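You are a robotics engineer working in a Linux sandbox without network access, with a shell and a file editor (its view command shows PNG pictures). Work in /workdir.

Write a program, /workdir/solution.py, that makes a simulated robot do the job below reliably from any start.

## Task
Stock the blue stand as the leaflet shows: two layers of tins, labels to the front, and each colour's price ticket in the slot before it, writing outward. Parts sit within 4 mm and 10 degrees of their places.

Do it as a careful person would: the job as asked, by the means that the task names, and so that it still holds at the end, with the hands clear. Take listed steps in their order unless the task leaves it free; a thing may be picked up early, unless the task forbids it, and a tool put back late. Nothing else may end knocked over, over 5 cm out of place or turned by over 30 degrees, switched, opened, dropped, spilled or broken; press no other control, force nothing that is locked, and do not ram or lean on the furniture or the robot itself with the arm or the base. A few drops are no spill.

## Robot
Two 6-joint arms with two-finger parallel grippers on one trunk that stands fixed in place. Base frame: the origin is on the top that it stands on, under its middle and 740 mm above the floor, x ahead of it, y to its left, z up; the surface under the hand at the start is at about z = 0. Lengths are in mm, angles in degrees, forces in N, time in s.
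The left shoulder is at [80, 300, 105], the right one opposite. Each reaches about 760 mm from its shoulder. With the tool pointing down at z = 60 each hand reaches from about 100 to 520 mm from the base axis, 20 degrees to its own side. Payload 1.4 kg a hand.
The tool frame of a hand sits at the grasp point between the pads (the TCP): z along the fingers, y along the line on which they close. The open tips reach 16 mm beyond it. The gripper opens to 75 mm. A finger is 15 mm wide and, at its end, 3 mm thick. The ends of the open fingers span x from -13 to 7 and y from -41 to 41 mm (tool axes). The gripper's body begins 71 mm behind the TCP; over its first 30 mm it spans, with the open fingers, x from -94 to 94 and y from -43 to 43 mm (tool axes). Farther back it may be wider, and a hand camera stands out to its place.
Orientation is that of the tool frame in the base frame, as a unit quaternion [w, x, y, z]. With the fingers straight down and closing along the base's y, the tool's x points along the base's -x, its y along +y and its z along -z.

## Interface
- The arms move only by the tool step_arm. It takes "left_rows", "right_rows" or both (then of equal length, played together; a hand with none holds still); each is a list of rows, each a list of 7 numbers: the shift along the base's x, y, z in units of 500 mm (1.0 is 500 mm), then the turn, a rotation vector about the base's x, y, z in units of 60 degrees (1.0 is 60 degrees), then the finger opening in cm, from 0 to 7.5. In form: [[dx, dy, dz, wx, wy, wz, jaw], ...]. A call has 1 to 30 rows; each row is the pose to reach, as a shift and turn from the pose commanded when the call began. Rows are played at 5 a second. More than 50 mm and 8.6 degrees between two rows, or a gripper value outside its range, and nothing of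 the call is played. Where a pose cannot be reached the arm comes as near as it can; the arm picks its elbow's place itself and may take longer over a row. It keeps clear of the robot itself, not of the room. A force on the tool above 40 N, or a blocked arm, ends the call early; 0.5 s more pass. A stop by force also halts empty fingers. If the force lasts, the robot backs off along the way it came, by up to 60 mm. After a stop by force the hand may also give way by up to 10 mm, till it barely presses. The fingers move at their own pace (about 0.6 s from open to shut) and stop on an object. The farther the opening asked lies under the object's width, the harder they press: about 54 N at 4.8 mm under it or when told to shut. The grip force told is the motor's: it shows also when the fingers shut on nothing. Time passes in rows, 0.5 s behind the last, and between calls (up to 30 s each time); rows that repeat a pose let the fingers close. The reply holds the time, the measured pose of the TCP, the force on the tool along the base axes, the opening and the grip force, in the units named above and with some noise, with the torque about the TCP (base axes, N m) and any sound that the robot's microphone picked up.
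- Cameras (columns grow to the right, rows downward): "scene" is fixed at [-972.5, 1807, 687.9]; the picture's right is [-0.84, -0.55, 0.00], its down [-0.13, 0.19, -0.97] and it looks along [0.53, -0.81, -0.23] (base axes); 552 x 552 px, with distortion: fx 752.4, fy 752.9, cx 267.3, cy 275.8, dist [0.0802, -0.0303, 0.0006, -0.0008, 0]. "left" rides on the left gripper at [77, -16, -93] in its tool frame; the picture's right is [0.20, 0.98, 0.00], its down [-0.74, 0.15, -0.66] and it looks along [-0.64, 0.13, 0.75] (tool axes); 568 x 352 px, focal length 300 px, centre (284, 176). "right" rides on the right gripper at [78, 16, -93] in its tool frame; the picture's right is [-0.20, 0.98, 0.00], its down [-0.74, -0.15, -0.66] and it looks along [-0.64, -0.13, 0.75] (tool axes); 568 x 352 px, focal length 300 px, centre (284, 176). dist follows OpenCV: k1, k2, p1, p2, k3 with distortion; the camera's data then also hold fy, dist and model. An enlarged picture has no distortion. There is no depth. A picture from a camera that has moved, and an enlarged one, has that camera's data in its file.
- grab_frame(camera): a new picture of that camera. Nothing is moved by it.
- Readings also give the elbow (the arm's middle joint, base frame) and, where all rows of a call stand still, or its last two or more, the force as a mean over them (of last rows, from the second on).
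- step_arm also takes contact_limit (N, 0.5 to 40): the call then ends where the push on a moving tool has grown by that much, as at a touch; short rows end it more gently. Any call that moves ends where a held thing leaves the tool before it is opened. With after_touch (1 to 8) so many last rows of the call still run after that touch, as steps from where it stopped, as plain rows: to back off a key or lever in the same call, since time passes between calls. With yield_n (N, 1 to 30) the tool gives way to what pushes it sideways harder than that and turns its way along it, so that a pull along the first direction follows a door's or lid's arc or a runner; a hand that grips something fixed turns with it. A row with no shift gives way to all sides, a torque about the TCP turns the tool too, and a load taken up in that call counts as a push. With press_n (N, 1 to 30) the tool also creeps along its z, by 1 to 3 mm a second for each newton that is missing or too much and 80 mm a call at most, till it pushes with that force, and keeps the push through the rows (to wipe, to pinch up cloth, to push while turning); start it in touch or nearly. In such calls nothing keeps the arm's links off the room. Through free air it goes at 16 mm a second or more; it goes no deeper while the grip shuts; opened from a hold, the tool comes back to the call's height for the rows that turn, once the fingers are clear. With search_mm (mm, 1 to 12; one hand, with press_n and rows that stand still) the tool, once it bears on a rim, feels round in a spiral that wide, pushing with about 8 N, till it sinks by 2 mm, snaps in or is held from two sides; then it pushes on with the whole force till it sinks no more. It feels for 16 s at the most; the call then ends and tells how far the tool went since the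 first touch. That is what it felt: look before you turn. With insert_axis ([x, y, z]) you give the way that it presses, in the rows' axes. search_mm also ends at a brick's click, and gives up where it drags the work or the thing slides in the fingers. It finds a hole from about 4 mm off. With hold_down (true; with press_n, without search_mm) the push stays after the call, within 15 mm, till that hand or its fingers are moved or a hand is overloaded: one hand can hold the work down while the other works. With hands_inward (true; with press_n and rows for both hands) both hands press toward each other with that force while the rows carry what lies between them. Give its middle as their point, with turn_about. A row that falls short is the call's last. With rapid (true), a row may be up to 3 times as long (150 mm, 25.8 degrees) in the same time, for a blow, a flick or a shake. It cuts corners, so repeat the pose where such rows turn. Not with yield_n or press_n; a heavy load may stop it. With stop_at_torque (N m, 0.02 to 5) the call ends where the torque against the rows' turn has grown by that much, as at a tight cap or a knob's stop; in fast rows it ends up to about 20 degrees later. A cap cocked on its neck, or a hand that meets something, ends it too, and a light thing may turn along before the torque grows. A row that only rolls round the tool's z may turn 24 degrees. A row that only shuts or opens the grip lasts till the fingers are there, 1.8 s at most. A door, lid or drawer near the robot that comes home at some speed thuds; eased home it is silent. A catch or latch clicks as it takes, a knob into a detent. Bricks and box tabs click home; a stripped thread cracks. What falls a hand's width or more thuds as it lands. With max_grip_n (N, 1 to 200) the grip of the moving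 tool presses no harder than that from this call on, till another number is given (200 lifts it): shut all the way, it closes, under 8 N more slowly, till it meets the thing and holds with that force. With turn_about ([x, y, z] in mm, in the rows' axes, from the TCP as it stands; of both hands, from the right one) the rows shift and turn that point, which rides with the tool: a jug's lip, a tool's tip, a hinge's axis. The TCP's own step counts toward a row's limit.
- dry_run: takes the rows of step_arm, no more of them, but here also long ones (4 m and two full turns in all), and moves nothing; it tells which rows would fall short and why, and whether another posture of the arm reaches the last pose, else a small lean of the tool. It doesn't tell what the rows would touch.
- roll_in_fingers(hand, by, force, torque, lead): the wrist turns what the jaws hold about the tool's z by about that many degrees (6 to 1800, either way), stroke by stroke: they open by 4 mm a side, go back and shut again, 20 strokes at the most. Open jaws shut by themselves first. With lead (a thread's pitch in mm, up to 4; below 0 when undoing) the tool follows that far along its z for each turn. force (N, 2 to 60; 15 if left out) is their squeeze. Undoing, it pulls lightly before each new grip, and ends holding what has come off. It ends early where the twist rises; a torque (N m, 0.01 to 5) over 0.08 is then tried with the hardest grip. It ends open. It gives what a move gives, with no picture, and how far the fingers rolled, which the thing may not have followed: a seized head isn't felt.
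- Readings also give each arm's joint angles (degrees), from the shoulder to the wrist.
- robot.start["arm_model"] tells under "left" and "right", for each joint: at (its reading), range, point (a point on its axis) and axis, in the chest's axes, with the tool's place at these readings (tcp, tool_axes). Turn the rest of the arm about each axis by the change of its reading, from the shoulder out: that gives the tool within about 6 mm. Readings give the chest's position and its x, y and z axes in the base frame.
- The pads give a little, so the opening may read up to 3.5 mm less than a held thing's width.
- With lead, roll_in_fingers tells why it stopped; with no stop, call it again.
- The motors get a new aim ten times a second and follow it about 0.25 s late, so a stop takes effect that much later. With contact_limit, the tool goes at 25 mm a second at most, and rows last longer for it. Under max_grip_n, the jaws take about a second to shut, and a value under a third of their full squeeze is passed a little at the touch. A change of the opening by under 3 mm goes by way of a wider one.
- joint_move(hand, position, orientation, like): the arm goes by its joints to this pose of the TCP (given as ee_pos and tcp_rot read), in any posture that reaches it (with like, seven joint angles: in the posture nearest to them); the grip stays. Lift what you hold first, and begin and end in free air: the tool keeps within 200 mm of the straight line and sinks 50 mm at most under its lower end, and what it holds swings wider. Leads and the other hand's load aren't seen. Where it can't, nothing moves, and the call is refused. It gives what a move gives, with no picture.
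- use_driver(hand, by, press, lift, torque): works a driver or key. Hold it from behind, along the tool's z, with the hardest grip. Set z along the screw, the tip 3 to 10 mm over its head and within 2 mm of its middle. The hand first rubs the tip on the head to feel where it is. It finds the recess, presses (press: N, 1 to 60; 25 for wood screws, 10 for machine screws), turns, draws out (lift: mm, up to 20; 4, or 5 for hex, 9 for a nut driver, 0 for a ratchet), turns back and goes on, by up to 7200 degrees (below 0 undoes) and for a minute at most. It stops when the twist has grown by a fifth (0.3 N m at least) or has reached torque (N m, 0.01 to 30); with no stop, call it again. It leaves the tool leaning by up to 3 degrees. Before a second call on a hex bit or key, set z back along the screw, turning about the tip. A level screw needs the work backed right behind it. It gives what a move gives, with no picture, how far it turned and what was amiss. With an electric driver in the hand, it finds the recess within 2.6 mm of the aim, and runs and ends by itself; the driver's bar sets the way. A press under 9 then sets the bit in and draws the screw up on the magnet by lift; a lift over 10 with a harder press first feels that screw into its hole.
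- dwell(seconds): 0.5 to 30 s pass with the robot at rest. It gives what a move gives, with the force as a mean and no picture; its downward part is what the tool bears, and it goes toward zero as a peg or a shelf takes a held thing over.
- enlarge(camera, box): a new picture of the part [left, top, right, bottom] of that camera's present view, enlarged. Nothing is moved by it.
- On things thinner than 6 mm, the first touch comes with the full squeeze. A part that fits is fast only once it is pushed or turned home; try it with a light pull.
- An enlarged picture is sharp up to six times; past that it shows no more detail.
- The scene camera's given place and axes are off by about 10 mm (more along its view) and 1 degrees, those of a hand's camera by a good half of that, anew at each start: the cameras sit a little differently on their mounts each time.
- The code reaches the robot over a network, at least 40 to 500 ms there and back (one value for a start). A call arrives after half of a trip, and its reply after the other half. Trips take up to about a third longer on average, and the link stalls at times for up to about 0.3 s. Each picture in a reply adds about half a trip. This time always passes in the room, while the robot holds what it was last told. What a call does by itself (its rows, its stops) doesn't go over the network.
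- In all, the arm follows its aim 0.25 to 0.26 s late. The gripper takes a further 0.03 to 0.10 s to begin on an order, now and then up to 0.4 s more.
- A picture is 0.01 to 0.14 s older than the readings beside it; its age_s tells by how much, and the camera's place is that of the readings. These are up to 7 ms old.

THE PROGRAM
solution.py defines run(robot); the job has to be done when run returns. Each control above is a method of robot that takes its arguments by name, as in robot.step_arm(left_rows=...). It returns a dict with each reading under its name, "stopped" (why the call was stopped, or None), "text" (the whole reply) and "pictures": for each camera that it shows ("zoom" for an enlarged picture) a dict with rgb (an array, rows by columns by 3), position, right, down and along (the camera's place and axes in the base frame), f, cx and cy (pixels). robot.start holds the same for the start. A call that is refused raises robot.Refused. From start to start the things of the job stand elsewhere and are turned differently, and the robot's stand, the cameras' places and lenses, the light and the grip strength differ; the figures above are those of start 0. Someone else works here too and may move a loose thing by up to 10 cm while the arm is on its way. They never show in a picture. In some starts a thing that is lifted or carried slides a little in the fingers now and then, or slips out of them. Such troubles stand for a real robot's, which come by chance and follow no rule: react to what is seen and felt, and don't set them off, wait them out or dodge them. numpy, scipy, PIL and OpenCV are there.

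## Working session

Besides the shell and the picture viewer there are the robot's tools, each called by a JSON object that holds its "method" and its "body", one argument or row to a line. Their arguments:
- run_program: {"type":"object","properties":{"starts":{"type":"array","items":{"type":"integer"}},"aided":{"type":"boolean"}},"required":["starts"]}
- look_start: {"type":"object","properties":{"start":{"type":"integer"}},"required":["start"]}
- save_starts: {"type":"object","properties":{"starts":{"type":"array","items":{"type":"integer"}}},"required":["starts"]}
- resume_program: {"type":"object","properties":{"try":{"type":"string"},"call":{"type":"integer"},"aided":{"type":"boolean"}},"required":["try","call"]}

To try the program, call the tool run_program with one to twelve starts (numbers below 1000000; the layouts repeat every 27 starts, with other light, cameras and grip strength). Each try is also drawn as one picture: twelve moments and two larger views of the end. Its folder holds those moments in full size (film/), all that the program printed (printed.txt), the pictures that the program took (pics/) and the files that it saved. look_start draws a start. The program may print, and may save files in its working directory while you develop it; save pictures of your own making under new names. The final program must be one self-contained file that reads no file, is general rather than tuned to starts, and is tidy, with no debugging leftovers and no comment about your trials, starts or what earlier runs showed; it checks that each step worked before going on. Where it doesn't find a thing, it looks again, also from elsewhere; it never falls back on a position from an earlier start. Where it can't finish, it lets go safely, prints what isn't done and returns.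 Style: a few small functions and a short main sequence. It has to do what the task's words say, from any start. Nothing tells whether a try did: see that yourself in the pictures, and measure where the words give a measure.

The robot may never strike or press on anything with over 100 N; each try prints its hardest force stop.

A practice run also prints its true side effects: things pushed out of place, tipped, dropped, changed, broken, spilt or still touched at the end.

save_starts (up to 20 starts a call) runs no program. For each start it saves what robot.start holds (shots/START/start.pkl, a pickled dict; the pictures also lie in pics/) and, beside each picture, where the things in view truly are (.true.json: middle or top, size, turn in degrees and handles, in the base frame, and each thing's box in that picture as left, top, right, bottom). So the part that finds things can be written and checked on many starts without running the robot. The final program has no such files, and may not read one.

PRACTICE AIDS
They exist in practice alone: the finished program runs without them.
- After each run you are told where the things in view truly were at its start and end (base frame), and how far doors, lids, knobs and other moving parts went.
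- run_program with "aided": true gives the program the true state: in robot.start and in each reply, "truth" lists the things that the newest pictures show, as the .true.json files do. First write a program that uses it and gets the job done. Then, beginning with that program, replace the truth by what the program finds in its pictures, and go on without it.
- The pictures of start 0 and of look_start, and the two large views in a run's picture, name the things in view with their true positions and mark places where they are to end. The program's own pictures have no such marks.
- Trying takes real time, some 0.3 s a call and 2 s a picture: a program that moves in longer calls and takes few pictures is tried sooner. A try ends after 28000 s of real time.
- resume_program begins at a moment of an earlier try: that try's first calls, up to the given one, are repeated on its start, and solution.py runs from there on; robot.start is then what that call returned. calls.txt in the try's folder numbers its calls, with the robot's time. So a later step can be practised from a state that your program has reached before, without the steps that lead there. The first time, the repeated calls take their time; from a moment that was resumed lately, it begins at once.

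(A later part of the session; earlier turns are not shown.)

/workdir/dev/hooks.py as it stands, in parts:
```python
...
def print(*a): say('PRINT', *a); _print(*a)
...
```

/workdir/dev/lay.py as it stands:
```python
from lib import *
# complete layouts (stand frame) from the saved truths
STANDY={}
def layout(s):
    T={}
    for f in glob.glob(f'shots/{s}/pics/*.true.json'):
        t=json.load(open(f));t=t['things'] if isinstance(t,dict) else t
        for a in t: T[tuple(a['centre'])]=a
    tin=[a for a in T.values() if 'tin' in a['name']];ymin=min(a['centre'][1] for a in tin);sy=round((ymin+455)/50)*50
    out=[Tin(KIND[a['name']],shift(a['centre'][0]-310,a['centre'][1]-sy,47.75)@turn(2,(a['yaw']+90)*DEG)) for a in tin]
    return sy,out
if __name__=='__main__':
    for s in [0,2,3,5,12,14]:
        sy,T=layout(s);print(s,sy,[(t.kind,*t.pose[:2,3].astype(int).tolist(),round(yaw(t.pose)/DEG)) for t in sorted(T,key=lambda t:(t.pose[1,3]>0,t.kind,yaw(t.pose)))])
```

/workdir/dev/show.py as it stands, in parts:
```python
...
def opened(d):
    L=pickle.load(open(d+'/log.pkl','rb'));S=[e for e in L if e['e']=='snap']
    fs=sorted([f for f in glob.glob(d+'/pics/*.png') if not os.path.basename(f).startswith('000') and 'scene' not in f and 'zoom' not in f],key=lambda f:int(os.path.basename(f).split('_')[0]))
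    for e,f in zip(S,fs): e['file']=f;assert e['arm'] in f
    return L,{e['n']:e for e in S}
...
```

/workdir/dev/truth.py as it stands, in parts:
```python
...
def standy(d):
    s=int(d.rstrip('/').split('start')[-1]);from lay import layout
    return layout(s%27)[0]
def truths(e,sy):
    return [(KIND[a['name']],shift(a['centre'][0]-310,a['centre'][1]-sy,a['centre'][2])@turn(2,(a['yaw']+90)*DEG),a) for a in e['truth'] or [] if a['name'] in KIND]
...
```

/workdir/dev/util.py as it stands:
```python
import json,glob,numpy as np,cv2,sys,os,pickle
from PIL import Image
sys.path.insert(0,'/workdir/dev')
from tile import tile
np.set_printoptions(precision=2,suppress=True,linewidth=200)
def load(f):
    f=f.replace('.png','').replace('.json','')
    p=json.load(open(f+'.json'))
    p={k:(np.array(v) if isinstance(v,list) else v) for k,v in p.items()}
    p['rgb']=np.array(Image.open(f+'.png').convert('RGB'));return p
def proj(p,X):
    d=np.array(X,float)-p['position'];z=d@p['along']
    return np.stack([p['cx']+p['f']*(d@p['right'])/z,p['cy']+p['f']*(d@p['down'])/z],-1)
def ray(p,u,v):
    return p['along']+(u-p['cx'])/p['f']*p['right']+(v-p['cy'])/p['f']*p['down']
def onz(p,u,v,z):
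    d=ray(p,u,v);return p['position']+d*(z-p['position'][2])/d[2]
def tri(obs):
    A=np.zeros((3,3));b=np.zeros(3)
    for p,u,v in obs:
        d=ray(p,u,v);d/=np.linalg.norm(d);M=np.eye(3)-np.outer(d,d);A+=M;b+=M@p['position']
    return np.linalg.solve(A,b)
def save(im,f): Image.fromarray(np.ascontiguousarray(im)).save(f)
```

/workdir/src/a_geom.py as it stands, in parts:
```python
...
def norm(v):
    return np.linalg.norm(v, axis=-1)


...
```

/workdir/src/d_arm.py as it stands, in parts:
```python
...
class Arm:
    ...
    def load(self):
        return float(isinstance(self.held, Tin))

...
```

```bash
cd /workdir && cat dev/show.py dev/slips.py dev/events.py dev/fake.py; ls runs/019_start109 runs/019_start133; ls runs/019_start133/pics | wc -l
```

```text
# python3 dev/show.py rundir out.png cols scale n n n ...   (n = call numbers of snaps); overlays the fits
from lib import *
def opened(d):
    L=pickle.load(open(d+'/log.pkl','rb'));S=[e for e in L if e['e']=='snap']
    fs=sorted([f for f in glob.glob(d+'/pics/*.png') if not os.path.basename(f).startswith('000') and 'scene' not in f and 'zoom' not in f],key=lambda f:int(os.path.basename(f).split('_')[0]))
    for e,f in zip(S,fs): e['file']=f;assert e['arm'] in f
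    return L,{e['n']:e for e in S}
def hand(e):
    a=Arm.__new__(Arm);a.gap=e['gap'];return placed(inv(e['mount']),a.hand_solids())
def pic(e): return Picture(load(e['file']),e['camera'],hand(e))
def shown(L,e,k=2,fits=True):
    p=pic(e);im=cv2.resize(p.rgb.clip(0,255).astype(np.uint8),None,fx=k,fy=k,interpolation=cv2.INTER_CUBIC);M=inv(p.camera)
    if fits:
        if e['sight'] is not None: draw(p,M,stand_edges(p,M,p.hand),None,k,im)
        for f in L:
            if f['e']=='fit' and f['n']==e['n']:
                t=globals()[f['shape']](f['kind'],f['pose']);M=inv(p.camera)@t.pose;E=t.edges(p,M);draw(p,M,E,np.full(len(E),f['ok']),k,im)
    cv2.putText(im,'%d %s'%(e['n'],e['arm']),(5,25),0,.8,(255,255,0),2);return im
if __name__=='__main__':
    L,S=opened(sys.argv[1]);c=int(sys.argv[3]);k=float(sys.argv[4]);ims=[]
    for n in sys.argv[5:]:
        e=S[min(S,key=lambda m:abs(m-abs(int(n))))];ims.append(cv2.resize(shown(L,e,2,int(n)>0),None,fx=k/2,fy=k/2,interpolation=cv2.INTER_AREA))
    ims+=[0*ims[0]]*(-len(ims)%c);save(np.vstack([np.hstack(ims[i:i+c]) for i in range(0,len(ims),c)]),sys.argv[2])
from truth import *
np.set_printoptions(precision=1)
for d in sys.argv[1:]:
    L,S=opened(d);sy=standy(d);P=[e for e in L if e['e']=='play']
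    for i,e in enumerate(P):
        if e['o'].get('stopped') and 'left the tool' in e['o']['stopped']:
            b=[p for p in P[:i] if p['arm']==e['arm']];g=[p for p in b if not p['load']][-1]
            print(d,e['n'],e['arm'],'gripped at',g['tool'][:3,3],'call began',b[-1]['tool'][:3,3],'ended',e['tool'][:3,3],e['o']['stopped'][:18],'/',len(e['aims']),e['o'].get('sound'),e['o']['text'][-120:].replace('\n',' '))
            before={(a['name'],tuple(a['centre'])) for n,s in S.items() if n<e['n'] for a in s['truth'] or []};seen=[]
            for n,s in S.items():
                if e['n']<n<e['n']+45:
                    for a in s['truth'] or []:
                        c=np.array(a['centre'])
                        if not any(k==a['name'] and norm(c-p)<3 for k,p in list(before)+seen) and norm(c-[310,sy,0]-s['tool'][:3,3])>35: seen.append((a['name'],c));print('    ',n,a['name'],c-[310,sy,0],a['yaw']+90,{k:v for k,v in a.items() if k not in('name','centre','yaw','box')})
from truth import *
np.set_printoptions(precision=1)
for d in sys.argv[1:]:
    L,S=opened(d);sy=standy(d);known=[];msg=[]
    for n,e in S.items():
        for a in e['truth'] or []:
            c=np.array(a['centre'])-[310,sy,0]
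            if not any(b[0]==a['name'] and norm(b[1]-c)<4 for b in known):
                known.append((a['name'],c))
                if n>20 and c[2]<55 and norm(c-e['tool'][:3,3])>30: msg.append('%d:%s %s'%(n,a['name'][:6],c))
    print(d,' | '.join(msg))
    for f in L:
        if f['e']=='fit' and f['held'] and f['ok']:
            v=to_vector(inv(f['prior'])@f['pose'])/np.repeat([1,DEG],3)
            if norm(v[:3])>5 or norm(v[3:5])>3: print('    slide',f['n'],v)
# planner test without pictures: python3 dev/fake.py [t] starts...
from lay import *
TR=[(0,-84,-370,-35),(0,64,-454,-22),(1,-82,-287,-28),(1,-8,-328,-23),(1,-9,-412,69),(2,-84,-452,-21),(3,66,-286,33),(3,66,-370,50)]
TL=[(0,-59,445,22),(0,84,359,59),(1,-65,280,45),(2,84,275,-61),(2,9,319,-9),(2,89,441,4),(3,14,402,-17),(3,-62,364,14)]
def full(s):
    sy,T=layout(s);out=[]
    for tp,sg in ((TR,-1),(TL,1)):
        tp=np.array(tp,float);A=[t for t in T if t.pose[1,3]*sg>0];z=np.array([complex(*t.pose[:2,3]) for t in A]);w=tp[:,1]+1j*tp[:,2];best=None
        for a in np.arange(-15,16,1.):
            r=np.exp(1j*a*DEG)
            for i in np.nonzero(tp[:,0]==A[0].kind)[0]:
                p=(w-w[i])*r+z[0];e=sum(abs(p[tp[:,0]==t.kind]-zz).min() for t,zz in zip(A,z))
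                if best is None or e<best[0]: best=e,p,a
        out+=[Tin(int(k),shift(p.real,p.imag,47.75)@turn(2,(y+best[2])*DEG)) for (k,_,_,y),p in zip(tp,best[1])]
    A={tuple(a['centre']):a for f in glob.glob(f'shots/{s}/pics/*.true.json') for t in [json.load(open(f))] for a in (t['things'] if isinstance(t,dict) else t) if 'ticket' in a['name']}
    A=sorted(A.values(),key=lambda a:-a['centre'][1]);T=shift(A[0]['centre'][0]-310,A[0]['centre'][1]-sy,29)@turn(2,(A[0]['yaw']+90)*DEG)
    i=min(range(4),key=lambda i:abs(T[1,3]+(i-1.5)*100)) if norm(np.subtract(A[0]['centre'],A[-1]['centre']))<290 else 0
    return sy,out+[Ticket(k,T@shift(y=(i-j)*100)) for j,k in enumerate((1,3,0,2))]
class R: pass
def make(s,seed=0):
    rg=np.random.default_rng(s+100*seed);sy,tins=full(s);rb=R();rb.start=pickle.load(open(f'shots/{s}/start.pkl','rb'));job=Job(rb);job.things=tins;st=dict(rows=0,ops=[],minc=99)
    for arm in job.arms:
        arm.params=USUAL.copy();arm.params[:2]=float(os.environ.get('BX',63+rg.normal()*8))-60-5,-sy-50+rg.normal()*4;arm.params[9:12]=rg.normal(size=3)*2.5*DEG;arm.sights=[1];arm.reading=arm.aim=PARKED
        def play(aims,arm=arm,**o):
            T=links(arm.nominal,np.vstack([arm.aim,aims]))[-1];d=to_vector(inv(T[:-1])@T[1:]);assert norm(d[:,:3]).max()<50 and norm(d[:,3:]).max()<8.6*DEG and len(aims)<=30,(norm(d[:,:3]).max(),norm(d[:,3:]).max()/DEG,len(aims))
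            arm.reading=arm.aim=aims[-1];st['rows']+=len(aims)+4;arm.gap=max(arm.jaw,53 if not hasattr(job,'cur') else job.cur.WIDTH)
            if arm.held: arm.held.pose=arm.tool@inv(arm.hold)
        arm.play=play;arm.snap=lambda things:type('P',(),dict(hand=[],camera=np.eye(4)))
    job.discover=job.locate=job.measure=lambda *a:None
    def search(*a): raise KeyError('no way')
    job.search=search;take=job.take;choose=job.choose
    def tk(arm,thing,hold):
        job.cur=thing;st['ops'].append('%s%s%d'%('grYO'[thing.kind],arm.name[0].upper(),round(np.arcsin(hold[:3,0]@[0,0,-1])/DEG)));return take(arm,thing,hold)
    def ch(goal,goals,spare):
        if spare<4: st['ops'].append('!')
        job.goal=goal;job.before=list(job.things);return choose(goal,goals,spare)
    job.take=tk;job.choose=ch
    return job,st,sy
Thing.fit=lambda *a:True
PLAY*=0;SAG*=0
def goals():
    lower, upper = ([Tin(k // 2, shift(0, (3.5 - k) * PITCH, z)) for k in range(8)] for z in LEVELS[1:])
    return lower,upper,[Ticket(k, Ticket(k, shift(SLOT_X, y, Ticket.LEVEL)).at_rest()) for k, y in enumerate(SLOT_YS)]
if __name__=='__main__':
  only=sys.argv[1]=='t'
  for s in map(int,sys.argv[1+only:]):
    job,st,sy=make(s,int(os.environ.get('SEED',0)));t0=time.time();G=goals()
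    if only: job.things=G[0]+G[1]+job.things[-4:]
    try:
        for g in G: job.fill(farthest_first(g,job.arms) if g is not G[2] else tightest_first(g,job.arms,job.things));st['ops'].append('|')
        r='ok'
    except (Trouble,KeyError) as e: r='FAIL %s %s'%(e,job.goal)
    print(s,sy,r,len(st['ops']),'%ds cpu %ds'%(st['rows']/5,time.time()-t0),' '.join(st['ops']),flush=True)
runs/019_start109:
calls.txt
film
film.png
log.pkl
pics
printed.txt
say.txt
solution.py

runs/019_start133:
calls.txt
film
film.png
log.pkl
pics
printed.txt
say.txt
solution.py
2376
```

```bash
cd /workdir && cat runs/019_start109/say.txt | cut -c1-200 | sed -n 1,80p; echo; cat runs/019_start108/say.txt | cut -c1-200 | tail -50
```

```text
  63  25 bearings left [[0, 1, 2, 0], [0, 1, 0, 0]] [-254.   354.3  103.5] [ 0.  -0.1 -0.8  2.3 -2.2] [ 0.8 -0.4  0.6]
 131  48 bearings right [[0, 3, 2, 1], [0, 1, 1, 0]] [-253.3 -250.5  102.9] [ 0.  -0.2 -1.  -1.9 -2.6] [ 2.4  1.1 -2.9]
 141  51 search Ticket 1 views [[0, 3, 2, 1], [1, 1, 1, 1]]
 316 107 search Tin 24 views [[3, 4, 4, 4], [1, 1, 1, 1]]
 337 114 take l Tin orange (9.3 426.2 47.5 y-15.7 t0.3) tilt 20 True gap 52.6
 342 116    hold [ 0.8 -0.5  1.4 -0.  -0.5  0.1] (217, 0.84) touch [-0.   0.   0.3]
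 345 118    hold [-0.  -0.1 -0.1 -0.1  0.  -0.1] (208, 0.81) touch [-0.1 -0.1 -0.3]
 349 120       miss [-1.3  1.1 -1. ] F [-0.8, -1.5, 2.1]
 351 122       miss [ 1.5 -1.6 -0.9] F [2.9, -3.9, 3.3]
 354 124       miss [-2.2  0.6 -0.5] F [1.8, -3.6, 1.1]
 357 126       miss [-0.8 -0.5 -0.8] F [0.0, -0.6, 1.8]
 360 129    left at (0.0 27.3 61.1 y-10.5 t0.0) (188, 0.8) relay 
 381 138 take r Tin orange (0.0 27.3 61.1 y-10.5 t0.0) tilt 20 True gap 53.0
 384 140    hold [-0.2  0.6 -0.2 -0.1 -0.3 -0.3] (222, 0.85) touch [0.2 0.1 0.1]
 387 142    hold [-0.1 -0.   0.  -0.   0.   0.1] (220, 0.84) touch [-0.4 -0.5  0.3]
 391 144       miss [-2.7  0.2  0.5] F [-4.8, -0.9, -0.7]
 393 146       miss [ 0.6 -0.7  0.5] F [0.9, 0.2, 4.1]
 397 149    left at (1.9 -194.8 60.7 y0.5 t0.2) (217, 0.91) OK 
 410 152 take l Tin orange (-67.0 387.1 49.3 y14.2 t0.1) tilt 36 False gap 74.7
 426 157 take l Tin orange (-67.5 388.8 47.7 y13.6 t0.5) tilt 20 True gap 52.8
 430 159    hold [-0.5  0.4  0.1  0.1 -0.3 -0.3] (211, 0.84) touch [0.2 0.2 0.4]
 433 161    hold [ 0.  -0.1 -0.1  0.   0.   0. ] (199, 0.79) touch [ 0.5 -0.1 -0.1]
 437 163       miss [-2.   1.2 -0.8] F [-0.1, 1.2, -0.2]
 440 165       miss [ 1.  -0.8 -0.9] F [0.4, -1.3, 1.5]
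 443 167       miss [ 0.6  1.  -0.7] F [1.9, -2.0, 0.7]
 445 169       miss [-0.9  0.6 -0.6] F [1.0, -0.7, 1.5]
 448 172    left at (-0.4 28.8 60.9 y70.5 t0.1) (177, 0.81) relay 
 468 178 STOP stopped in row 11 (right hand): the held thing left the tool; the commanded pose is now the measured one
 468 178 take r Tin orange (-0.4 28.8 60.9 y70.5 t0.1) tilt 20 False gap 0.1
 468 178 PRINT take: it slipped out of the fingers
 481 185 take r Tin orange (-0.3 29.2 61.8 y70.2 t0.0) tilt 20 False gap 74.4
 589 218 search Tin 12 views [[4, 4, 4, 3], [1, 1, 1, 1]]
 611 225 take r Tin orange (98.1 -372.8 46.9 y51.8 t0.3) tilt 20 True gap 52.4
 617 227    hold [ 0.4  0.4  1.4 -0.6  0.   0.2] (207, 0.87) touch [ 0.1 -0.5  0.2]
 621 230    hold [-0.   0.  -0.   0.   0.  -0.1] (204, 0.85) touch [ 0.4  0.4 -0.3]
 625 232       miss [-0.8 -0.6 -0.5] F [-0.6, 1.1, 2.2]
 628 234       miss [-0.4  0.3 -0. ] F [2.7, 2.3, 3.3]
 631 237    left at (-0.8 -138.8 61.5 y0.3 t0.1) (184, 0.83) OK 
 651 242 take r Tin green (-51.3 -374.2 48.8 y-32.6 t0.1) tilt 28 True gap 52.5
 657 244    hold [ 2.8  2.1  0.1  0.6 -1.3 -0.3] (142, 0.62) touch [0. 0. 0.]
 661 247    hold [-0.  0.  0.  0.  0.  0.] (109, 0.47) touch [-1.2  0.7  0. ]
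 666 249       miss [-1.4 -1.1 -1.6] F [1.5, 2.1, 2.2]
 668 251       miss [-0.7  0.6 -1.8] F [-2.1, -6.0, -3.1]
 671 254    left at (-2.7 192.0 61.2 y0.9 t0.1) (130, 0.68) MISS 
 694 263 take l Tin green (-2.7 192.0 61.2 y0.9 t0.1) tilt 20 True gap 52.7
 695 265    hold [-1.5 -0.2 -0.1  0.2 -0.8  1.1] (170, 0.7) touch [-0.4 -0.4 -0.3]
 698 267    hold [ 1.9 -0.  -0.5 -0.2 -0.8 -0.1] (123, 0.51) touch [0. 0. 0.]
 702 269       miss [-0.7  1.1 -0.4] F [-2.7, 1.3, 1.1]
 705 271       miss [-0.5  0.9 -0.2] F [0.3, -1.4, 3.4]
 707 273       miss [ 0.2  0.6 -0.4] F [-0.1, -0.3, -0.5]
 710 276    left at (-1.6 194.2 60.4 y-1.4 t0.6) (120, 0.58) OK 
 731 281 take l Tin yellow (84.0 465.8 47.6 y5.9 t0.4) tilt 28 True gap 52.6
 736 283    hold [ 0.3 -1.2  1.1  0.5 -0.2 -2.2] (167, 0.78) touch [0.4 0.2 0.5]
 739 284 PRINT leave: something is in the way
 745 287    hold [-0.  0.  0.  0.  0. -0.] (162, 0.76) touch [0.2 0.1 0.4]
 749 290    hold [ 0.  -0.  -0.  -0.1 -0.1 -0.1] (165, 0.77) touch [ 0.3 -0.   0. ]
 753 292       miss [2.4 0.4 2.9] F [-0.5, 0.6, 2.9]
 756 294       miss [-0.1 -0.9  3.3] F [-0.5, 0.7, 2.4]
 759 297    left at (1.0 26.5 60.4 y-80.3 t0.4) (154, 0.76) relay 
 781 306 take r Tin yellow (1.0 26.5 60.4 y-80.3 t0.4) tilt 20 True gap 52.6
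 786 308    hold [-0.5 -1.2 -0.4  0.2 -0.4 -0.4] (207, 0.86) touch [-0.2  0.   0.3]
 789 310    hold [ 0.  -0.1  0.1 -0.1 -0.  -0.2] (186, 0.81) touch [ 0.  -0.1  0.4]
 793 312       miss [-0.7 -1.6  0.4] F [0.9, -0.1, 3.2]
 796 314       miss [ 0.8 -0.4  0.1] F [1.4, 0.9, 4.1]
 800 317    left at (0.5 -82.1 61.0 y0.6 t0.2) (100, 0.72) OK 
 825 324 take r Tin green (99.9 -455.3 48.4 y-19.2 t0.1) tilt 36 True gap 52.9
 832 326    hold [ 0.7  3.8  1.5 -0.9  0.2  0.7] (156, 0.7) touch [ 0.3 -0.1  0.4]
 835 327 PRINT leave: something is in the way
 840 330    hold [-0.1 -0.4  0.2 -1.8  0.1 -0.2] (182, 0.78) touch [-0.6  0.9  0.1]
 843 331 PRINT leave: something is in the way
 849 334    hold [ 0.1  0.1  0.1  0.  -0.1  0. ] (188, 0.81) touch [-0.6  0.9 -0.2]
 852 335 PRINT leave: something is in the way
 857 338    hold [-0.1 -0.2 -0.  -0.4  0.1 -0. ] (186, 0.79) touch [ 0.4 -0.3  0.4]
 859 340    hold [ 0.  0.  0.  0. -0.  0.] (183, 0.78) touch [-0.1  0.8  0.1]
 862 341 PRINT leave: something is in the way
 867 344    hold [-0.   0.   0.1  0.1 -0.   0. ] (182, 0.78) touch [0.6 0.2 0.5]
 870 345 PRINT leave: something is in the way
 873 346 PRINT stopped: the green tin at y 81, z 123 cannot be set down
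 879 348    hold [-0.1 -0.7 -1.7  0.4 -0.   3.1] (182, 0.79) touch [0. 0. 0.]
 883 352    hold [ 0.2  0.2  0.1  0.1 -0.2  0.4] (138, 0.6) touch [0. 0. 0.]

 577 189       miss [-2.7  0.2  0.2] F [-3.6, 3.2, -0.3]
 581 191       miss [ 1.3  0.6 -0.1] F [-5.7, 5.6, -1.2]
 584 193       miss [-1.  -0.6  0.1] F [3.0, -2.6, 4.9]
 587 195       miss [ 0.3 -1.   0.1] F [-0.1, 1.7, 1.6]
 591 198    left at (0.7 82.4 61.2 y-80.0 t0.1) (172, 0.81) relay 
 612 204 take r Tin yellow (0.7 82.4 61.2 y-80.0 t0.1) tilt 20 True gap 52.5
 617 206    hold [ 0.1  0.2 -0.6  0.7 -0.2  0.1] (196, 0.83) touch [-0.3  0.2  0.1]
 621 208    hold [ 0.2  0.  -0.2 -0.3  0.  -0.5] (188, 0.8) touch [-0.4  0.5  0.7]
 626 210       miss [-1.1 -0.6  0.2] F [-0.7, -0.2, 2.1]
 629 212       miss [0.2 0.3 0.3] F [-0.5, 0.1, 1.9]
 633 215    left at (0.8 -82.2 60.7 y0.6 t0.2) (100, 0.67) OK 
 656 221 take r Tin green (49.3 -450.5 47.6 y-20.8 t0.3) tilt 28 True gap 52.5
 663 223    hold [-0.6  1.   1.8 -1.  -0.5 -0.1] (183, 0.78) touch [ 0.3 -0.2 -0. ]
 668 226    hold [ 0.2 -2.6 -0.5 -0.5 -0.2 -0.5] (150, 0.59) touch [-1.  -0.1 -0.2]
 673 228       miss [-0.9 -0.5 -1.1] F [2.3, 3.7, 2.0]
 676 230       miss [-1.6 -2.1 -1.2] F [-0.5, 0.4, 0.4]
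 680 232       miss [ 0.5 -1.3 -1.5] F [-4.2, -6.7, -1.7]
 683 234       miss [-1.2  0.5 -1.1] F [-0.2, -0.7, 0.4]
 687 237    left at (-1.9 85.6 60.1 y71.2 t0.5) (133, 0.63) relay 
 708 243 take l Tin green (-1.9 85.6 60.1 y71.2 t0.5) tilt 20 True gap 51.7
 713 245    hold [-0.  0.  0.  0.  0.  0.] (65, 0.28) touch [-0.3 -0.   0.3]
 718 246 PRINT leave: something is in the way
 724 249    hold [-0.  0.  0.  0.  0.  0.] (82, 0.34) touch [0.6 0.6 0. ]
 728 250 PRINT leave: something is in the way
 734 253    hold [-0.  0.  0.  0.  0.  0.] (51, 0.21) touch [-0.1  0.1  0.1]
 739 254 PRINT leave: something is in the way
 744 257    hold [-0.  0.  0.  0.  0.  0.] (73, 0.3) touch [-0.4  0.   0.2]
 748 258 PRINT leave: something is in the way
 754 261    hold [-0.  0.  0.  0.  0.  0.] (71, 0.29) touch [0.2 0.6 0.1]
 758 262 PRINT leave: something is in the way
 760 263 PRINT stopped: the green tin at y 128, z 130 cannot be set down
 765 265    hold [-0.  0.  0.  0.  0.  0.] (73, 0.31) touch [-0.1  0.2 -0.4]
 769 266 PRINT leave: something is in the way
 776 268 PRINT not done: green tin at y 138, z 61
 776 268 PRINT not done: red tin at y 83, z 61
 776 268 PRINT not done: red tin at y 27, z 61
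 776 268 PRINT not done: yellow tin at y -27, z 61
 776 268 PRINT not done: green tin at y 194, z 149
 776 268 PRINT not done: green tin at y 138, z 149
 776 268 PRINT not done: red tin at y 83, z 149
 776 268 PRINT not done: red tin at y 27, z 149
 776 268 PRINT not done: yellow tin at y -27, z 149
 776 268 PRINT not done: yellow tin at y -83, z 149
 776 268 PRINT not done: orange tin at y -138, z 149
 776 268 PRINT not done: orange tin at y -194, z 149
 776 268 PRINT not done: green ticket at y 166, z 30
 776 268 PRINT not done: red ticket at y 55, z 30
 776 268 PRINT not done: yellow ticket at y -55, z 30
 776 268 PRINT not done: orange ticket at y -166, z 30
 776 268 cpu 91
```

```bash
cd /workdir && export OMP_NUM_THREADS=1 && cat dev/lib.py dev/truth.py dev/lay.py | head -80; export PYTHONPATH=$PYTHONPATH:dev; python3 dev/slips.py runs/019_start109 runs/019_start133 runs/019_start110 2>&1 | cut -c1-260 | head -40
```

```text
import sys;sys.path.insert(0,'/workdir/dev')
from util import *
import time
for f in sorted(glob.glob('/workdir/src/[a-z]_*.py')): exec(compile(open(f).read(),f,'exec'))
def fingers(gap):
    v = np.vstack([box((-11, 0, 15), (5, 3, 16)), box((-88, 0, -80), (14, 22, -62))]) + [0, gap / 2, 0]
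    return [v, v * [1, -1, 1]]
BASE={'left':shift(60,300,105),'right':shift(60,-300,105)}
def draw(pic,M,edges,ok=None,k=2,im=None):
    if im is None: im=cv2.resize(pic.rgb.clip(0,255).astype(np.uint8),None,fx=k,fy=k,interpolation=cv2.INTER_CUBIC)
    for i,u in enumerate(pic.pixels(apply(M,edges[:,:3]))):
        if abs(u).max()<3000: cv2.circle(im,tuple(np.round(((u+.5)*k-.5)*8).astype(int)),8,(0,255,0) if ok is None or len(ok)!=len(edges) or ok[i] else (255,0,0),-1,cv2.LINE_AA,3)
    return im
KIND={'sardine tin':0,'chili sardine tin':1,'corned beef tin':2,'meat loaf tin':3}
def things(L):
    T={}
    for e in L:
        t=e['truth'];t=t['things'] if isinstance(t,dict) else t
        for a in t or []: T[tuple(a['centre'])]=a
    return list(T.values())
def cam_of(e,x):
    k=4+12*(e['arm']=='right');mt=e['mount']@from_vector(x[k+6:k+12]);S=shift(*x[:3])@turn(2,x[3])
    C=S@inv(e['M']) if 'M' in e else links(BASE[e['arm']],e['q']+x[k:k+6])[-1]@mt
    return C,mt
Q=[];_refine=refine
def refine(*a):
    r=_refine(*a);Q.append((r[2].sum(),r[2].mean()));return r
from show import *
def standy(d):
    s=int(d.rstrip('/').split('start')[-1]);from lay import layout
    return layout(s%27)[0]
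def truths(e,sy):
    return [(KIND[a['name']],shift(a['centre'][0]-310,a['centre'][1]-sy,a['centre'][2])@turn(2,(a['yaw']+90)*DEG),a) for a in e['truth'] or [] if a['name'] in KIND]
def matched(dirs):
    out=[]
    for d in dirs:
        L,S=opened(d);sy=standy(d)
        for f in L:
            if f['e']=='fit' and f['shape']=='Tin':
                e=S[f['n']];c=[T for k,T,a in truths(e,sy) if k==f['kind'] and norm((T-f['pose'])[:3,3])<15]
                if c:
                    T=c[0].copy()
                    if not f['held']: T[2,3]=LEVELS[abs(LEVELS-T[2,3]).argmin()]
                    out.append((d,e,f,T))
    return out
def stats(R):
    np.set_printoptions(precision=1)
    for name,sel in (('tray near',lambda e,f,T:not f['held'] and T[2,3]<50 and norm((e['camera']-T)[:3,3])<220),('tray far',lambda e,f,T:not f['held'] and T[2,3]<50 and norm((e['camera']-T)[:3,3])>=220),('l1',lambda e,f,T:not f['held'] and 50<T[2,3]<70),('l2',lambda e,f,T:not f['held'] and T[2,3]>100),('held low',lambda e,f,T:f['held'] and T[2,3]<100),('held high',lambda e,f,T:f['held'] and T[2,3]>100)):
      for arm in ('left','right'):
        A=[(e,f,T) for d,e,f,T in R if sel(e,f,T) and e['arm']==arm];ok=[a for a in A if a[1]['ok']]
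        if len(ok)<3: continue
        E=np.array([np.r_[(f['pose']-T)[:3,3],((yaw(f['pose'])-yaw(T))/DEG+180)%360-180,((f['pose']-T)[:3,3]@(T-e['camera'])[:3,3])/norm((T-e['camera'])[:3,3])] for e,f,T in ok])
        print('%-10s %-5s %3d/%3d'%(name,arm,len(ok),len(A)),'mean',E.mean(0),'sd',E.std(0),'max',abs(E).max(0),'q %.2f'%np.mean([f['q'][1] for e,f,T in ok]))
    for k in range(4): print(k,np.round([g([((yaw(f['pose'])-yaw(T))/DEG+180)%360-180 for d,e,f,T in R if f['ok'] and f['kind']==k and f['held']==h] or [0]) for h in (0,1) for g in (np.mean,np.std)],1),end='; ')
    print()
if __name__=='__main__': stats(matched(sys.argv[1:]))
from lib import *
# complete layouts (stand frame) from the saved truths
STANDY={}
def layout(s):
    T={}
    for f in glob.glob(f'shots/{s}/pics/*.true.json'):
        t=json.load(open(f));t=t['things'] if isinstance(t,dict) else t
        for a in t: T[tuple(a['centre'])]=a
    tin=[a for a in T.values() if 'tin' in a['name']];ymin=min(a['centre'][1] for a in tin);sy=round((ymin+455)/50)*50
    out=[Tin(KIND[a['name']],shift(a['centre'][0]-310,a['centre'][1]-sy,47.75)@turn(2,(a['yaw']+90)*DEG)) for a in tin]
    return sy,out
if __name__=='__main__':
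    for s in [0,2,3,5,12,14]:
        sy,T=layout(s);print(s,sy,[(t.kind,*t.pose[:2,3].astype(int).tolist(),round(yaw(t.pose)/DEG)) for t in sorted(T,key=lambda t:(t.pose[1,3]>0,t.kind,yaw(t.pose)))])
runs/019_start109 178 right gripped at [-0.3 28.8 81.7] call began [-0.3 28.8 81.7] ended [-20.9  30.5 189.1] stopped in row 11  / 11 None 0.0, 0.0, 1.0]] stopped in row 11 (right hand): the held thing left the tool; the commanded pose is now the measured one
runs/019_start133 87 right gripped at [  83.1 -452.2   68.9] call began [  80.6 -452.   174.5] ended [ 134.  -394.8  304.8] stopped in row 9 ( / 16 None .0]] heard: thud stopped in row 9 (right hand): the held thing left the tool; the commanded pose is now the
     90 sardine tin [  33. -437.   31.] 25.0 {'size': [54.0, 54.0, 88.0], 'tilt': 90, 'foot_top_z': [-7.0, 68.0]}
     90 chili sardine tin [   2. -393.   48.] 69.0 {'size': [54.0, 54.0, 88.0], 'tilt': 0, 'foot_top_z': [4.0, 91.0]}
runs/019_start133 316 right gripped at [   8.6 -326.7   69. ] call began [  10.1 -325.4  174.1] ended [  63.8 -123.9  201.6] stopped in row 10  / 17 None 0.0, 0.0, 1.0]] stopped in row 10 (right hand): the held thing left the tool; the commanded pose is now th
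     319 chili sardine tin [ -15. -273.   52.] -64.0 {'size': [54.0, 54.0, 88.0], 'tilt': 52, 'foot_top_z': [0.0, 103.0]}
     319 chili sardine tin [ -70. -287.   48.] -26.0 {'size': [54.0, 54.0, 88.0], 'tilt': 0, 'foot_top_z': [4.0, 91.0]}
```

```bash
cd /workdir && export OMP_NUM_THREADS=1 && python3 dev/show.py runs/019_start109 dev/a.png 3 1 -176 -181 -183 -185 -188 -200 -227 -230 -237
```

```text
(no output)
```

View /workdir/dev/a.png

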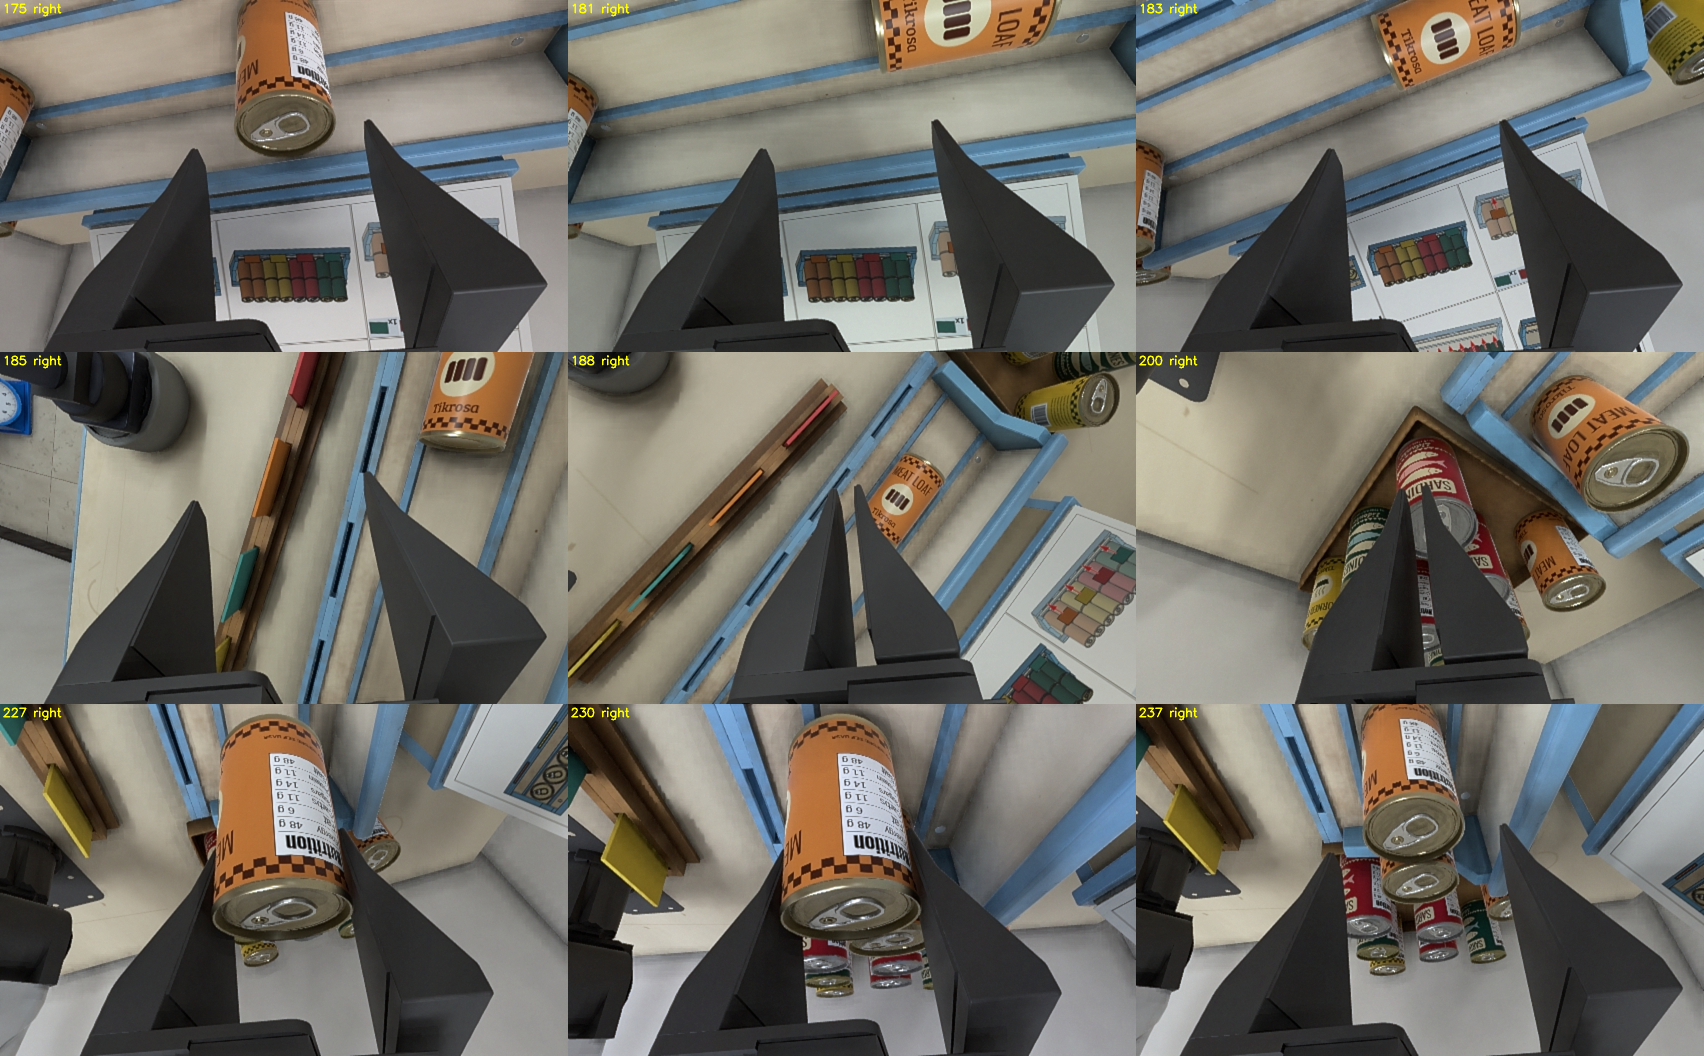

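View /workdir/runs/019_start133/film.png

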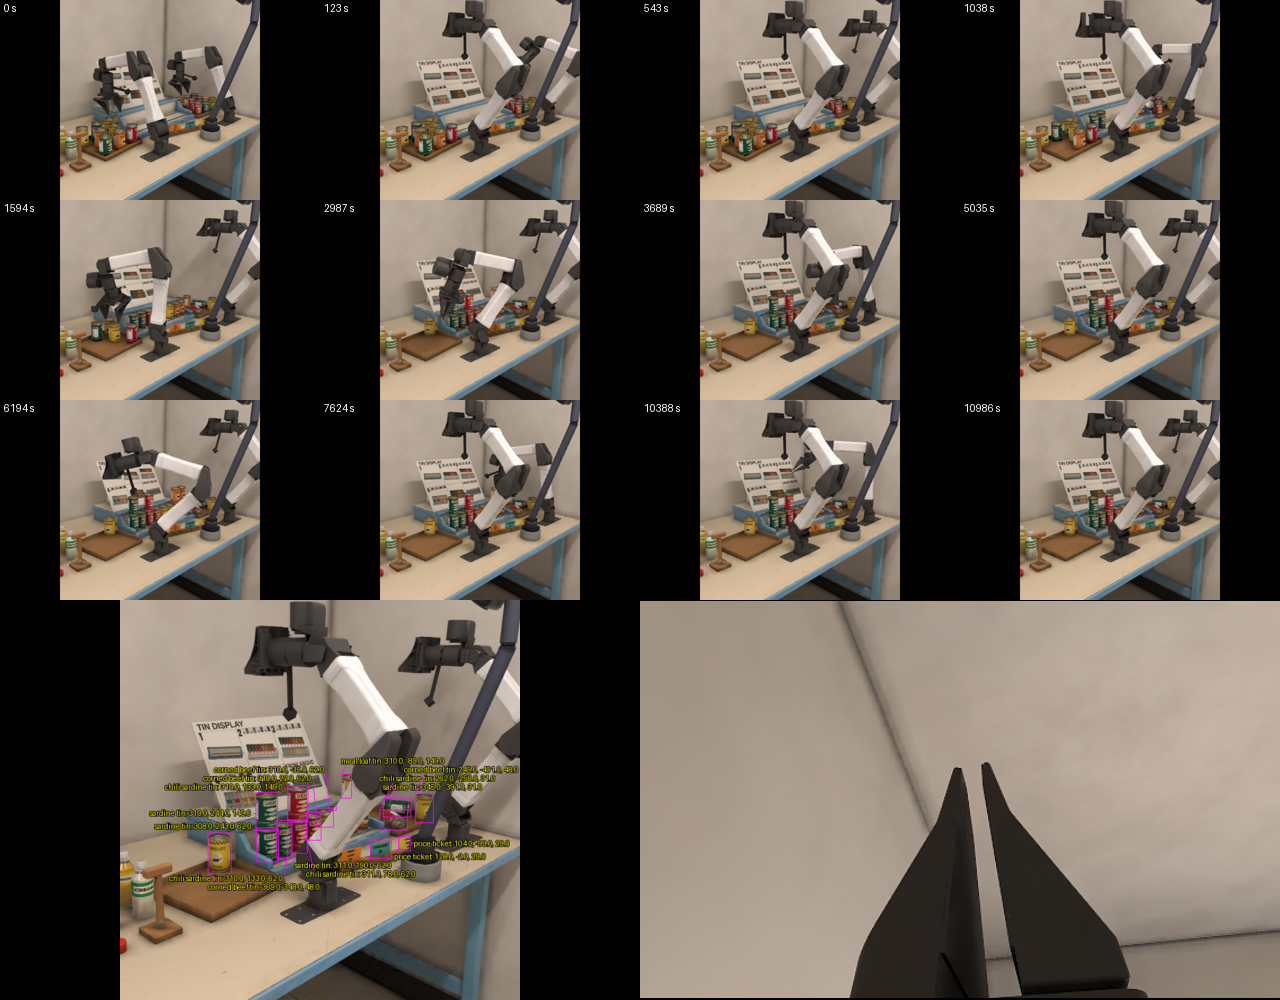

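```bash
cd /workdir && for d in runs/*; do if [ -f $d/say.txt ]; then echo "$d tins $(grep -c 'take . Tin.*True' $d/say.txt) tickets $(grep -c 'take . Ticket.*True' $d/say.txt) slips $(grep -c 'slipped' $d/say.txt)"; else echo "$d $(grep -c -i 'left the tool\|slipped' $d/printed.txt)"; fi; done; grep -n -B3 -A6 slipped runs/019_start110/say.txt | cut -c1-180
```

```text
runs/002_start1 
runs/004_start10 0
runs/004_start4 0
runs/005_start4 0
runs/006_start4 0
runs/007_start4 0
runs/008_start13 0
runs/008_start23 0
runs/008_start4 0
runs/009_start0 0
runs/009_start14 0
runs/009_start16 0
runs/009_start18 0
runs/009_start2 0
runs/009_start21 0
runs/009_start24 0
runs/009_start25 0
runs/009_start3 0
runs/009_start34 0
runs/009_start6 0
runs/009_start9 0
runs/010_start0 0
runs/010_start2 0
runs/010_start9 0
runs/011_start0 0
runs/011_start14 0
runs/011_start2 0
runs/011_start3 0
runs/012_start0 tins 0 tickets 0 slips 0
runs/013_start0 tins 4 tickets 0 slips 0
runs/014_start0 tins 29 tickets 0 slips 0
runs/014_start10 tins 9 tickets 0 slips 0
runs/014_start13 tins 5 tickets 0 slips 0
runs/014_start2 tins 28 tickets 0 slips 0
runs/014_start3 tins 0 tickets 0 slips 0
runs/014_start4 tins 23 tickets 0 slips 0
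runs/014_start6 tins 7 tickets 0 slips 0
runs/014_start9 tins 25 tickets 0 slips 0
runs/015_start0 tins 0 tickets 0 slips 0
runs/016_start2 tins 0 tickets 0 slips 0
runs/017_start0 tins 0 tickets 0 slips 0
runs/017_start2 tins 0 tickets 0 slips 0
runs/017_start4 tins 0 tickets 0 slips 0
runs/018_start0 tins 0 tickets 4 slips 0
runs/018_start2 tins 0 tickets 5 slips 0
runs/018_start4 tins 0 tickets 4 slips 0
runs/019_start108 tins 8 tickets 0 slips 0
runs/019_start109 tins 9 tickets 0 slips 1
runs/019_start110 tins 14 tickets 0 slips 0
runs/019_start111 tins 24 tickets 4 slips 0
runs/019_start114 tins 23 tickets 4 slips 0
runs/019_start117 tins 24 tickets 4 slips 1
runs/019_start121 tins 26 tickets 4 slips 0
runs/019_start133 tins 17 tickets 0 slips 2grep: runs/002_start1/printed.txt: No such file or directory
```

```bash
cd /workdir && export OMP_NUM_THREADS=1 PYTHONPATH=$PYTHONPATH:dev; python3 dev/events.py runs/019_start108 runs/019_start110 runs/019_start111 runs/019_start114 runs/019_start117 runs/019_start121 runs/019_start109 2>&1 | grep -A30 -v '^$' | cut -c1-200 | head -60; cat runs/019_start133/say.txt | cut -c1-170 | sed -n 1,60p
```

```text
runs/019_start108 
runs/019_start110 
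runs/019_start111 309:corned [-43. 364.  48.] | 564:corned [  64. -285.   48.] | 617:price  [-73.  56.  31.] | 635:price  [-74. -54.  31.] | 668:price  [-73. 167.  31.]
runs/019_start114 333:meat l [ -46. -328.   48.] | 436:sardin [ 32. 304.  48.] | 507:price  [-74. -56.  52.] | 513:price  [-73. -55.  31.] | 529:price  [-72. 167.  31.] | 562:price  [-73.  56.  31.]
runs/019_start117 381:meat l [  27. -325.   48.] | 478:corned [  96. -276.   48.] | 596:price  [-76. -55.  52.] | 602:price  [-73. -56.  31.] | 618:price  [-73. 166.  31.] | 651:price  [-73.  55.  31.
    slide 293 [-0.  -0.4 -5.1 -1.3 -0.4  1.6]
    slide 555 [-0.1 -0.9 -7.1 -0.2  0.1 -2. ]
runs/019_start121 407:meat l [ -18. -327.   48.] | 604:price  [-73. -56.  31.] | 620:price  [-73. 166.  31.] | 637:price  [-74.  54.  31.]
    slide 466 [-1.5  1.9 -2.3  2.3  1.9  2.3]
runs/019_start109 
  77  27 bearings left [[0, 1, 0, 0], [0, 1, 0, 0]] [-249.5  251.5  102.3] [-0.1 -0.2  0.3 -0.8 -2.6] [-6.4 -5.6 -5.1]
 167  52 bearings right [[0, 2, 1, 0], [1, 1, 0, 0]] [-256.9 -347.6  103.1] [-0.2 -0.  -1.9  1.7 -1.5] [-5.1 -3.   2.4]
 171  54 search Ticket 1 views [[0, 2, 1, 0], [1, 1, 1, 1]]
 270  79 search Tin 9 views [[4, 4, 4, 4], [1, 1, 1, 1]]
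 297  86 take r Tin green (83.9 -450.9 45.1 y-22.6 t0.7) tilt 28 True gap 52.8
 300  87 STOP stopped in row 9 (right hand): the held thing left the tool; the commanded pose is now the measured one
 300  87 PRINT leave: it slipped out of the fingers
 323  95 take r Tin green (83.2 -451.4 47.8 y-21.4 t0.0) tilt 28 False gap 75.2
 436 128 search Tin 12 views [[3, 4, 4, 4], [1, 1, 1, 1]]
 463 137 take r Tin green (-66.2 -367.4 48.4 y-35.6 t0.4) tilt 20 True gap 52.7
 466 139    hold [ 0.4  0.7 -0.4 -0.   0.2 -2.6] (172, 0.74) touch [-0.  -0.6  0.6]
 470 141    hold [ 0.5  0.4  0.   0.1 -0.5  1.2] (137, 0.56) touch [ 0.2 -0.9  0.5]
 475 143       miss [-0.8 -1.2 -0.1] F [-0.3, 1.5, 2.5]
 478 145       miss [-0.1 -1.7 -0. ] F [1.5, 2.5, 5.2]
 481 147       miss [ 0.5 -0.2  0.1] F [1.6, 0.8, 3.9]
 484 150    left at (0.7 -82.7 60.5 y-39.8 t0.7) (119, 0.56) relay 
 593 182 search Tin 12 views [[3, 4, 4, 4], [1, 1, 1, 1]]
 612 189 take l Tin green (0.7 -82.7 60.5 y-39.8 t0.7) tilt 20 False gap 74.8
 726 222 search Tin 12 views [[3, 4, 4, 4], [1, 1, 1, 1]]
 749 230 take l Tin green (2.8 -53.5 60.2 y-39.9 t0.2) tilt 20 True gap 52.9
 752 232    hold [ 1.2  1.3 -0.3  1.3 -0.5  0.6] (146, 0.62) touch [ 0.1 -0.5  0.1]
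 757 235    hold [ 0.9  1.2 -0.5 -0.2 -0.5  0.5] (125, 0.53) touch [-0.4 -0.4 -0. ]
 762 237       miss [-1.7  0.9 -0.8] F [1.5, -1.1, 5.0]
 765 239       miss [-0.5  0.8 -0.9] F [-0.5, 0.1, 2.7]
 768 242    left at (-1.7 193.1 60.8 y0.1 t0.6) (141, 0.58) OK 
 861 271 search Tin 12 views [[3, 4, 4, 4], [1, 1, 1, 1]]
 888 278 take l Tin green (-110.8 444.7 49.9 y30.5 t0.4) tilt 20 True gap 52.5
 894 280    hold [-0.  -1.1 -4.2 -1.4 -0.5 -0.9] (201, 0.82) touch [-0.1  0.5  0.1]
 898 282    hold [-0.   0.2  0.1  0.1 -0.1  0.2] (185, 0.75) touch [-0.5 -0.1  0.6]
 903 284       miss [-1.1 -0.1 -0.1] F [-3.1, 2.2, -0.7]
 906 286       miss [ 0.6  0.4 -0. ] F [1.6, 0.2, 2.8]
 910 289    left at (1.0 139.7 61.3 y-1.4 t0.3) (119, 0.75) OK 
 932 294 take l Tin orange (-29.6 411.8 48.2 y-7.0 t0.3) tilt 28 True gap 52.8
 939 296    hold [ 0.7 -0.6  0.4  0.2 -0.2 -0.1] (217, 0.85) touch [ 0.5 -0.   0.6]
 944 299    hold [-0.2 -0.1  0.2 -0.1 -0.  -0.1] (210, 0.82) touch [-1.  -1.   0.8]
 949 301       miss [-0.4  1.3 -0.8] F [-0.1, 0.2, 2.0]
 952 303       miss [-0.3 -0.2 -0.4] F [2.5, -5.4, 2.1]
 956 306    left at (1.3 -193.4 61.1 y-0.3 t0.4) (188, 0.81) OK 
 986 315 take r Tin red (8.3 -325.5 49.3 y-21.3 t0.1) tilt 20 True gap 52.5
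 989 316 STOP stopped in row 10 (right hand): the held thing left the tool; the commanded pose is now the measured one
 989 316 PRINT leave: it slipped out of the fingers
 998 319 take r Tin red (9.8 -410.0 47.2 y69.6 t0.3) tilt 20 False gap 74.9
1024 326 take r Tin red (9.5 -325.6 47.8 y-22.0 t0.0) tilt 20 False gap 74.9
1124 358 search Tin 12 views [[3, 3, 4, 4], [1, 1, 1, 1]]
1150 366 take r Tin red (1.1 -398.0 47.2 y67.4 t0.4) tilt 20 True gap 52.8
1154 368    hold [-0.1 -0.3  0.8 -0.4 -0.4  0. ] (218, 0.89) touch [ 0.2 -0.2  0. ]
1157 370    hold [-0.1  0.1  0.2 -0.  -0.1  0.2] (221, 0.9) touch [-0.8  0.5 -0.2]
1161 372    hold [-0.  -0.1 -0.  -0.   0.1 -0.2] (217, 0.88) touch [ 0.1 -0.2 -0. ]
1165 374       miss [-1.5 -0.4 -0.5] F [-0.5, -0.5, -0.4]
1168 376       miss [-0.3 -0.  -0.6] F [-2.8, -4.6, -2.2]
1172 379    left at (0.1 -83.2 60.8 y50.1 t0.2) (210, 0.88) relay 
1280 412 search Tin 12 views [[3, 3, 4, 4], [1, 1, 1, 1]]
1303 420 take l Tin red (0.1 -83.2 60.8 y50.1 t0.2) tilt 20 True gap 52.6
1306 422    hold [-0.4  0.6 -0.  -0.4 -0.4  0.5] (223, 0.9) touch [-0.4 -0.2  0.4]
1309 424    hold [ 0.1 -0.  -0.1  0.1 -0.1  0.2] (225, 0.9) touch [-0.3 -0.   0.3]
1314 426       miss [-0.4  1.9  0.2] F [1.0, -0.7, 3.8]
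1317 428       miss [-0.6 -0.4  0.1] F [0.7, 1.1, 2.3]
1320 431    left at (-0.1 83.2 61.3 y0.1 t0.2) (137, 0.86) OK 
1337 437 take l Tin orange (-100.4 362.7 49.1 y23.0 t0.2) tilt 20 True gap 52.7
1343 439    hold [-0.5  0.7 -0.  -0.  -0.5  0.6] (226, 0.88) touch [0.4 0.1 1. ]
```

```bash
cd /workdir && export OMP_NUM_THREADS=1 PYTHONPATH=$PYTHONPATH:dev; cat > dev/f1.py <<'EOF'
# collect pictures with fallen tins
from truth import *
out=[]
for d in ('runs/019_start133','runs/019_start109'):
    L,S=opened(d);sy=standy(d);P={}
    for n,e in S.items():
        for k,T,a in truths(e,sy):
            if a.get('tilt',0)>20 and norm(T[:3,3]-e['tool'][:3,3])>45: P.setdefault((k,tuple(T[:3,3]),a['tilt'],a['yaw']),[]).append(n)
    for k,v in P.items(): print(d,k,len(v),v[:5],v[-1])
EOF
python3 dev/f1.py; python3 - <<'EOF'
import pickle,cv2,numpy as np
t,l=pickle.load(open('/workdir/dev/tex.pkl','rb'));print(t.shape,t.max())
cv2.imwrite('/workdir/dev/b.png',np.vstack([np.hstack(t[:2]),np.hstack(t[2:])]).clip(0,255).astype(np.uint8)[...,::-1])
EOF
```

```text
runs/019_start133 (0, (np.float64(33.0), np.float64(-437.0), np.float64(31.0)), 90, -65.0) 16 [90, 92, 95, 99, 101] 132
runs/019_start133 (0, (np.float64(34.0), np.float64(-439.0), np.float64(31.0)), 90, -65.0) 72 [139, 141, 150, 153, 156] 362
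runs/019_start133 (1, (np.float64(-15.0), np.float64(-273.0), np.float64(52.0)), 52, -154.0) 54 [319, 321, 323, 326, 330] 479
runs/019_start133 (0, (np.float64(35.0), np.float64(-441.0), np.float64(31.0)), 90, -65.0) 1068 [368, 370, 372, 379, 382] 3249
runs/019_start133 (1, (np.float64(-48.0), np.float64(-300.0), np.float64(31.0)), 90, -118.0) 1031 [485, 487, 494, 498, 506] 3249Traceback (most recent call last):
  File "<stdin>", line 2, in <module>
AttributeError: 'list' object has no attribute 'shape'
```

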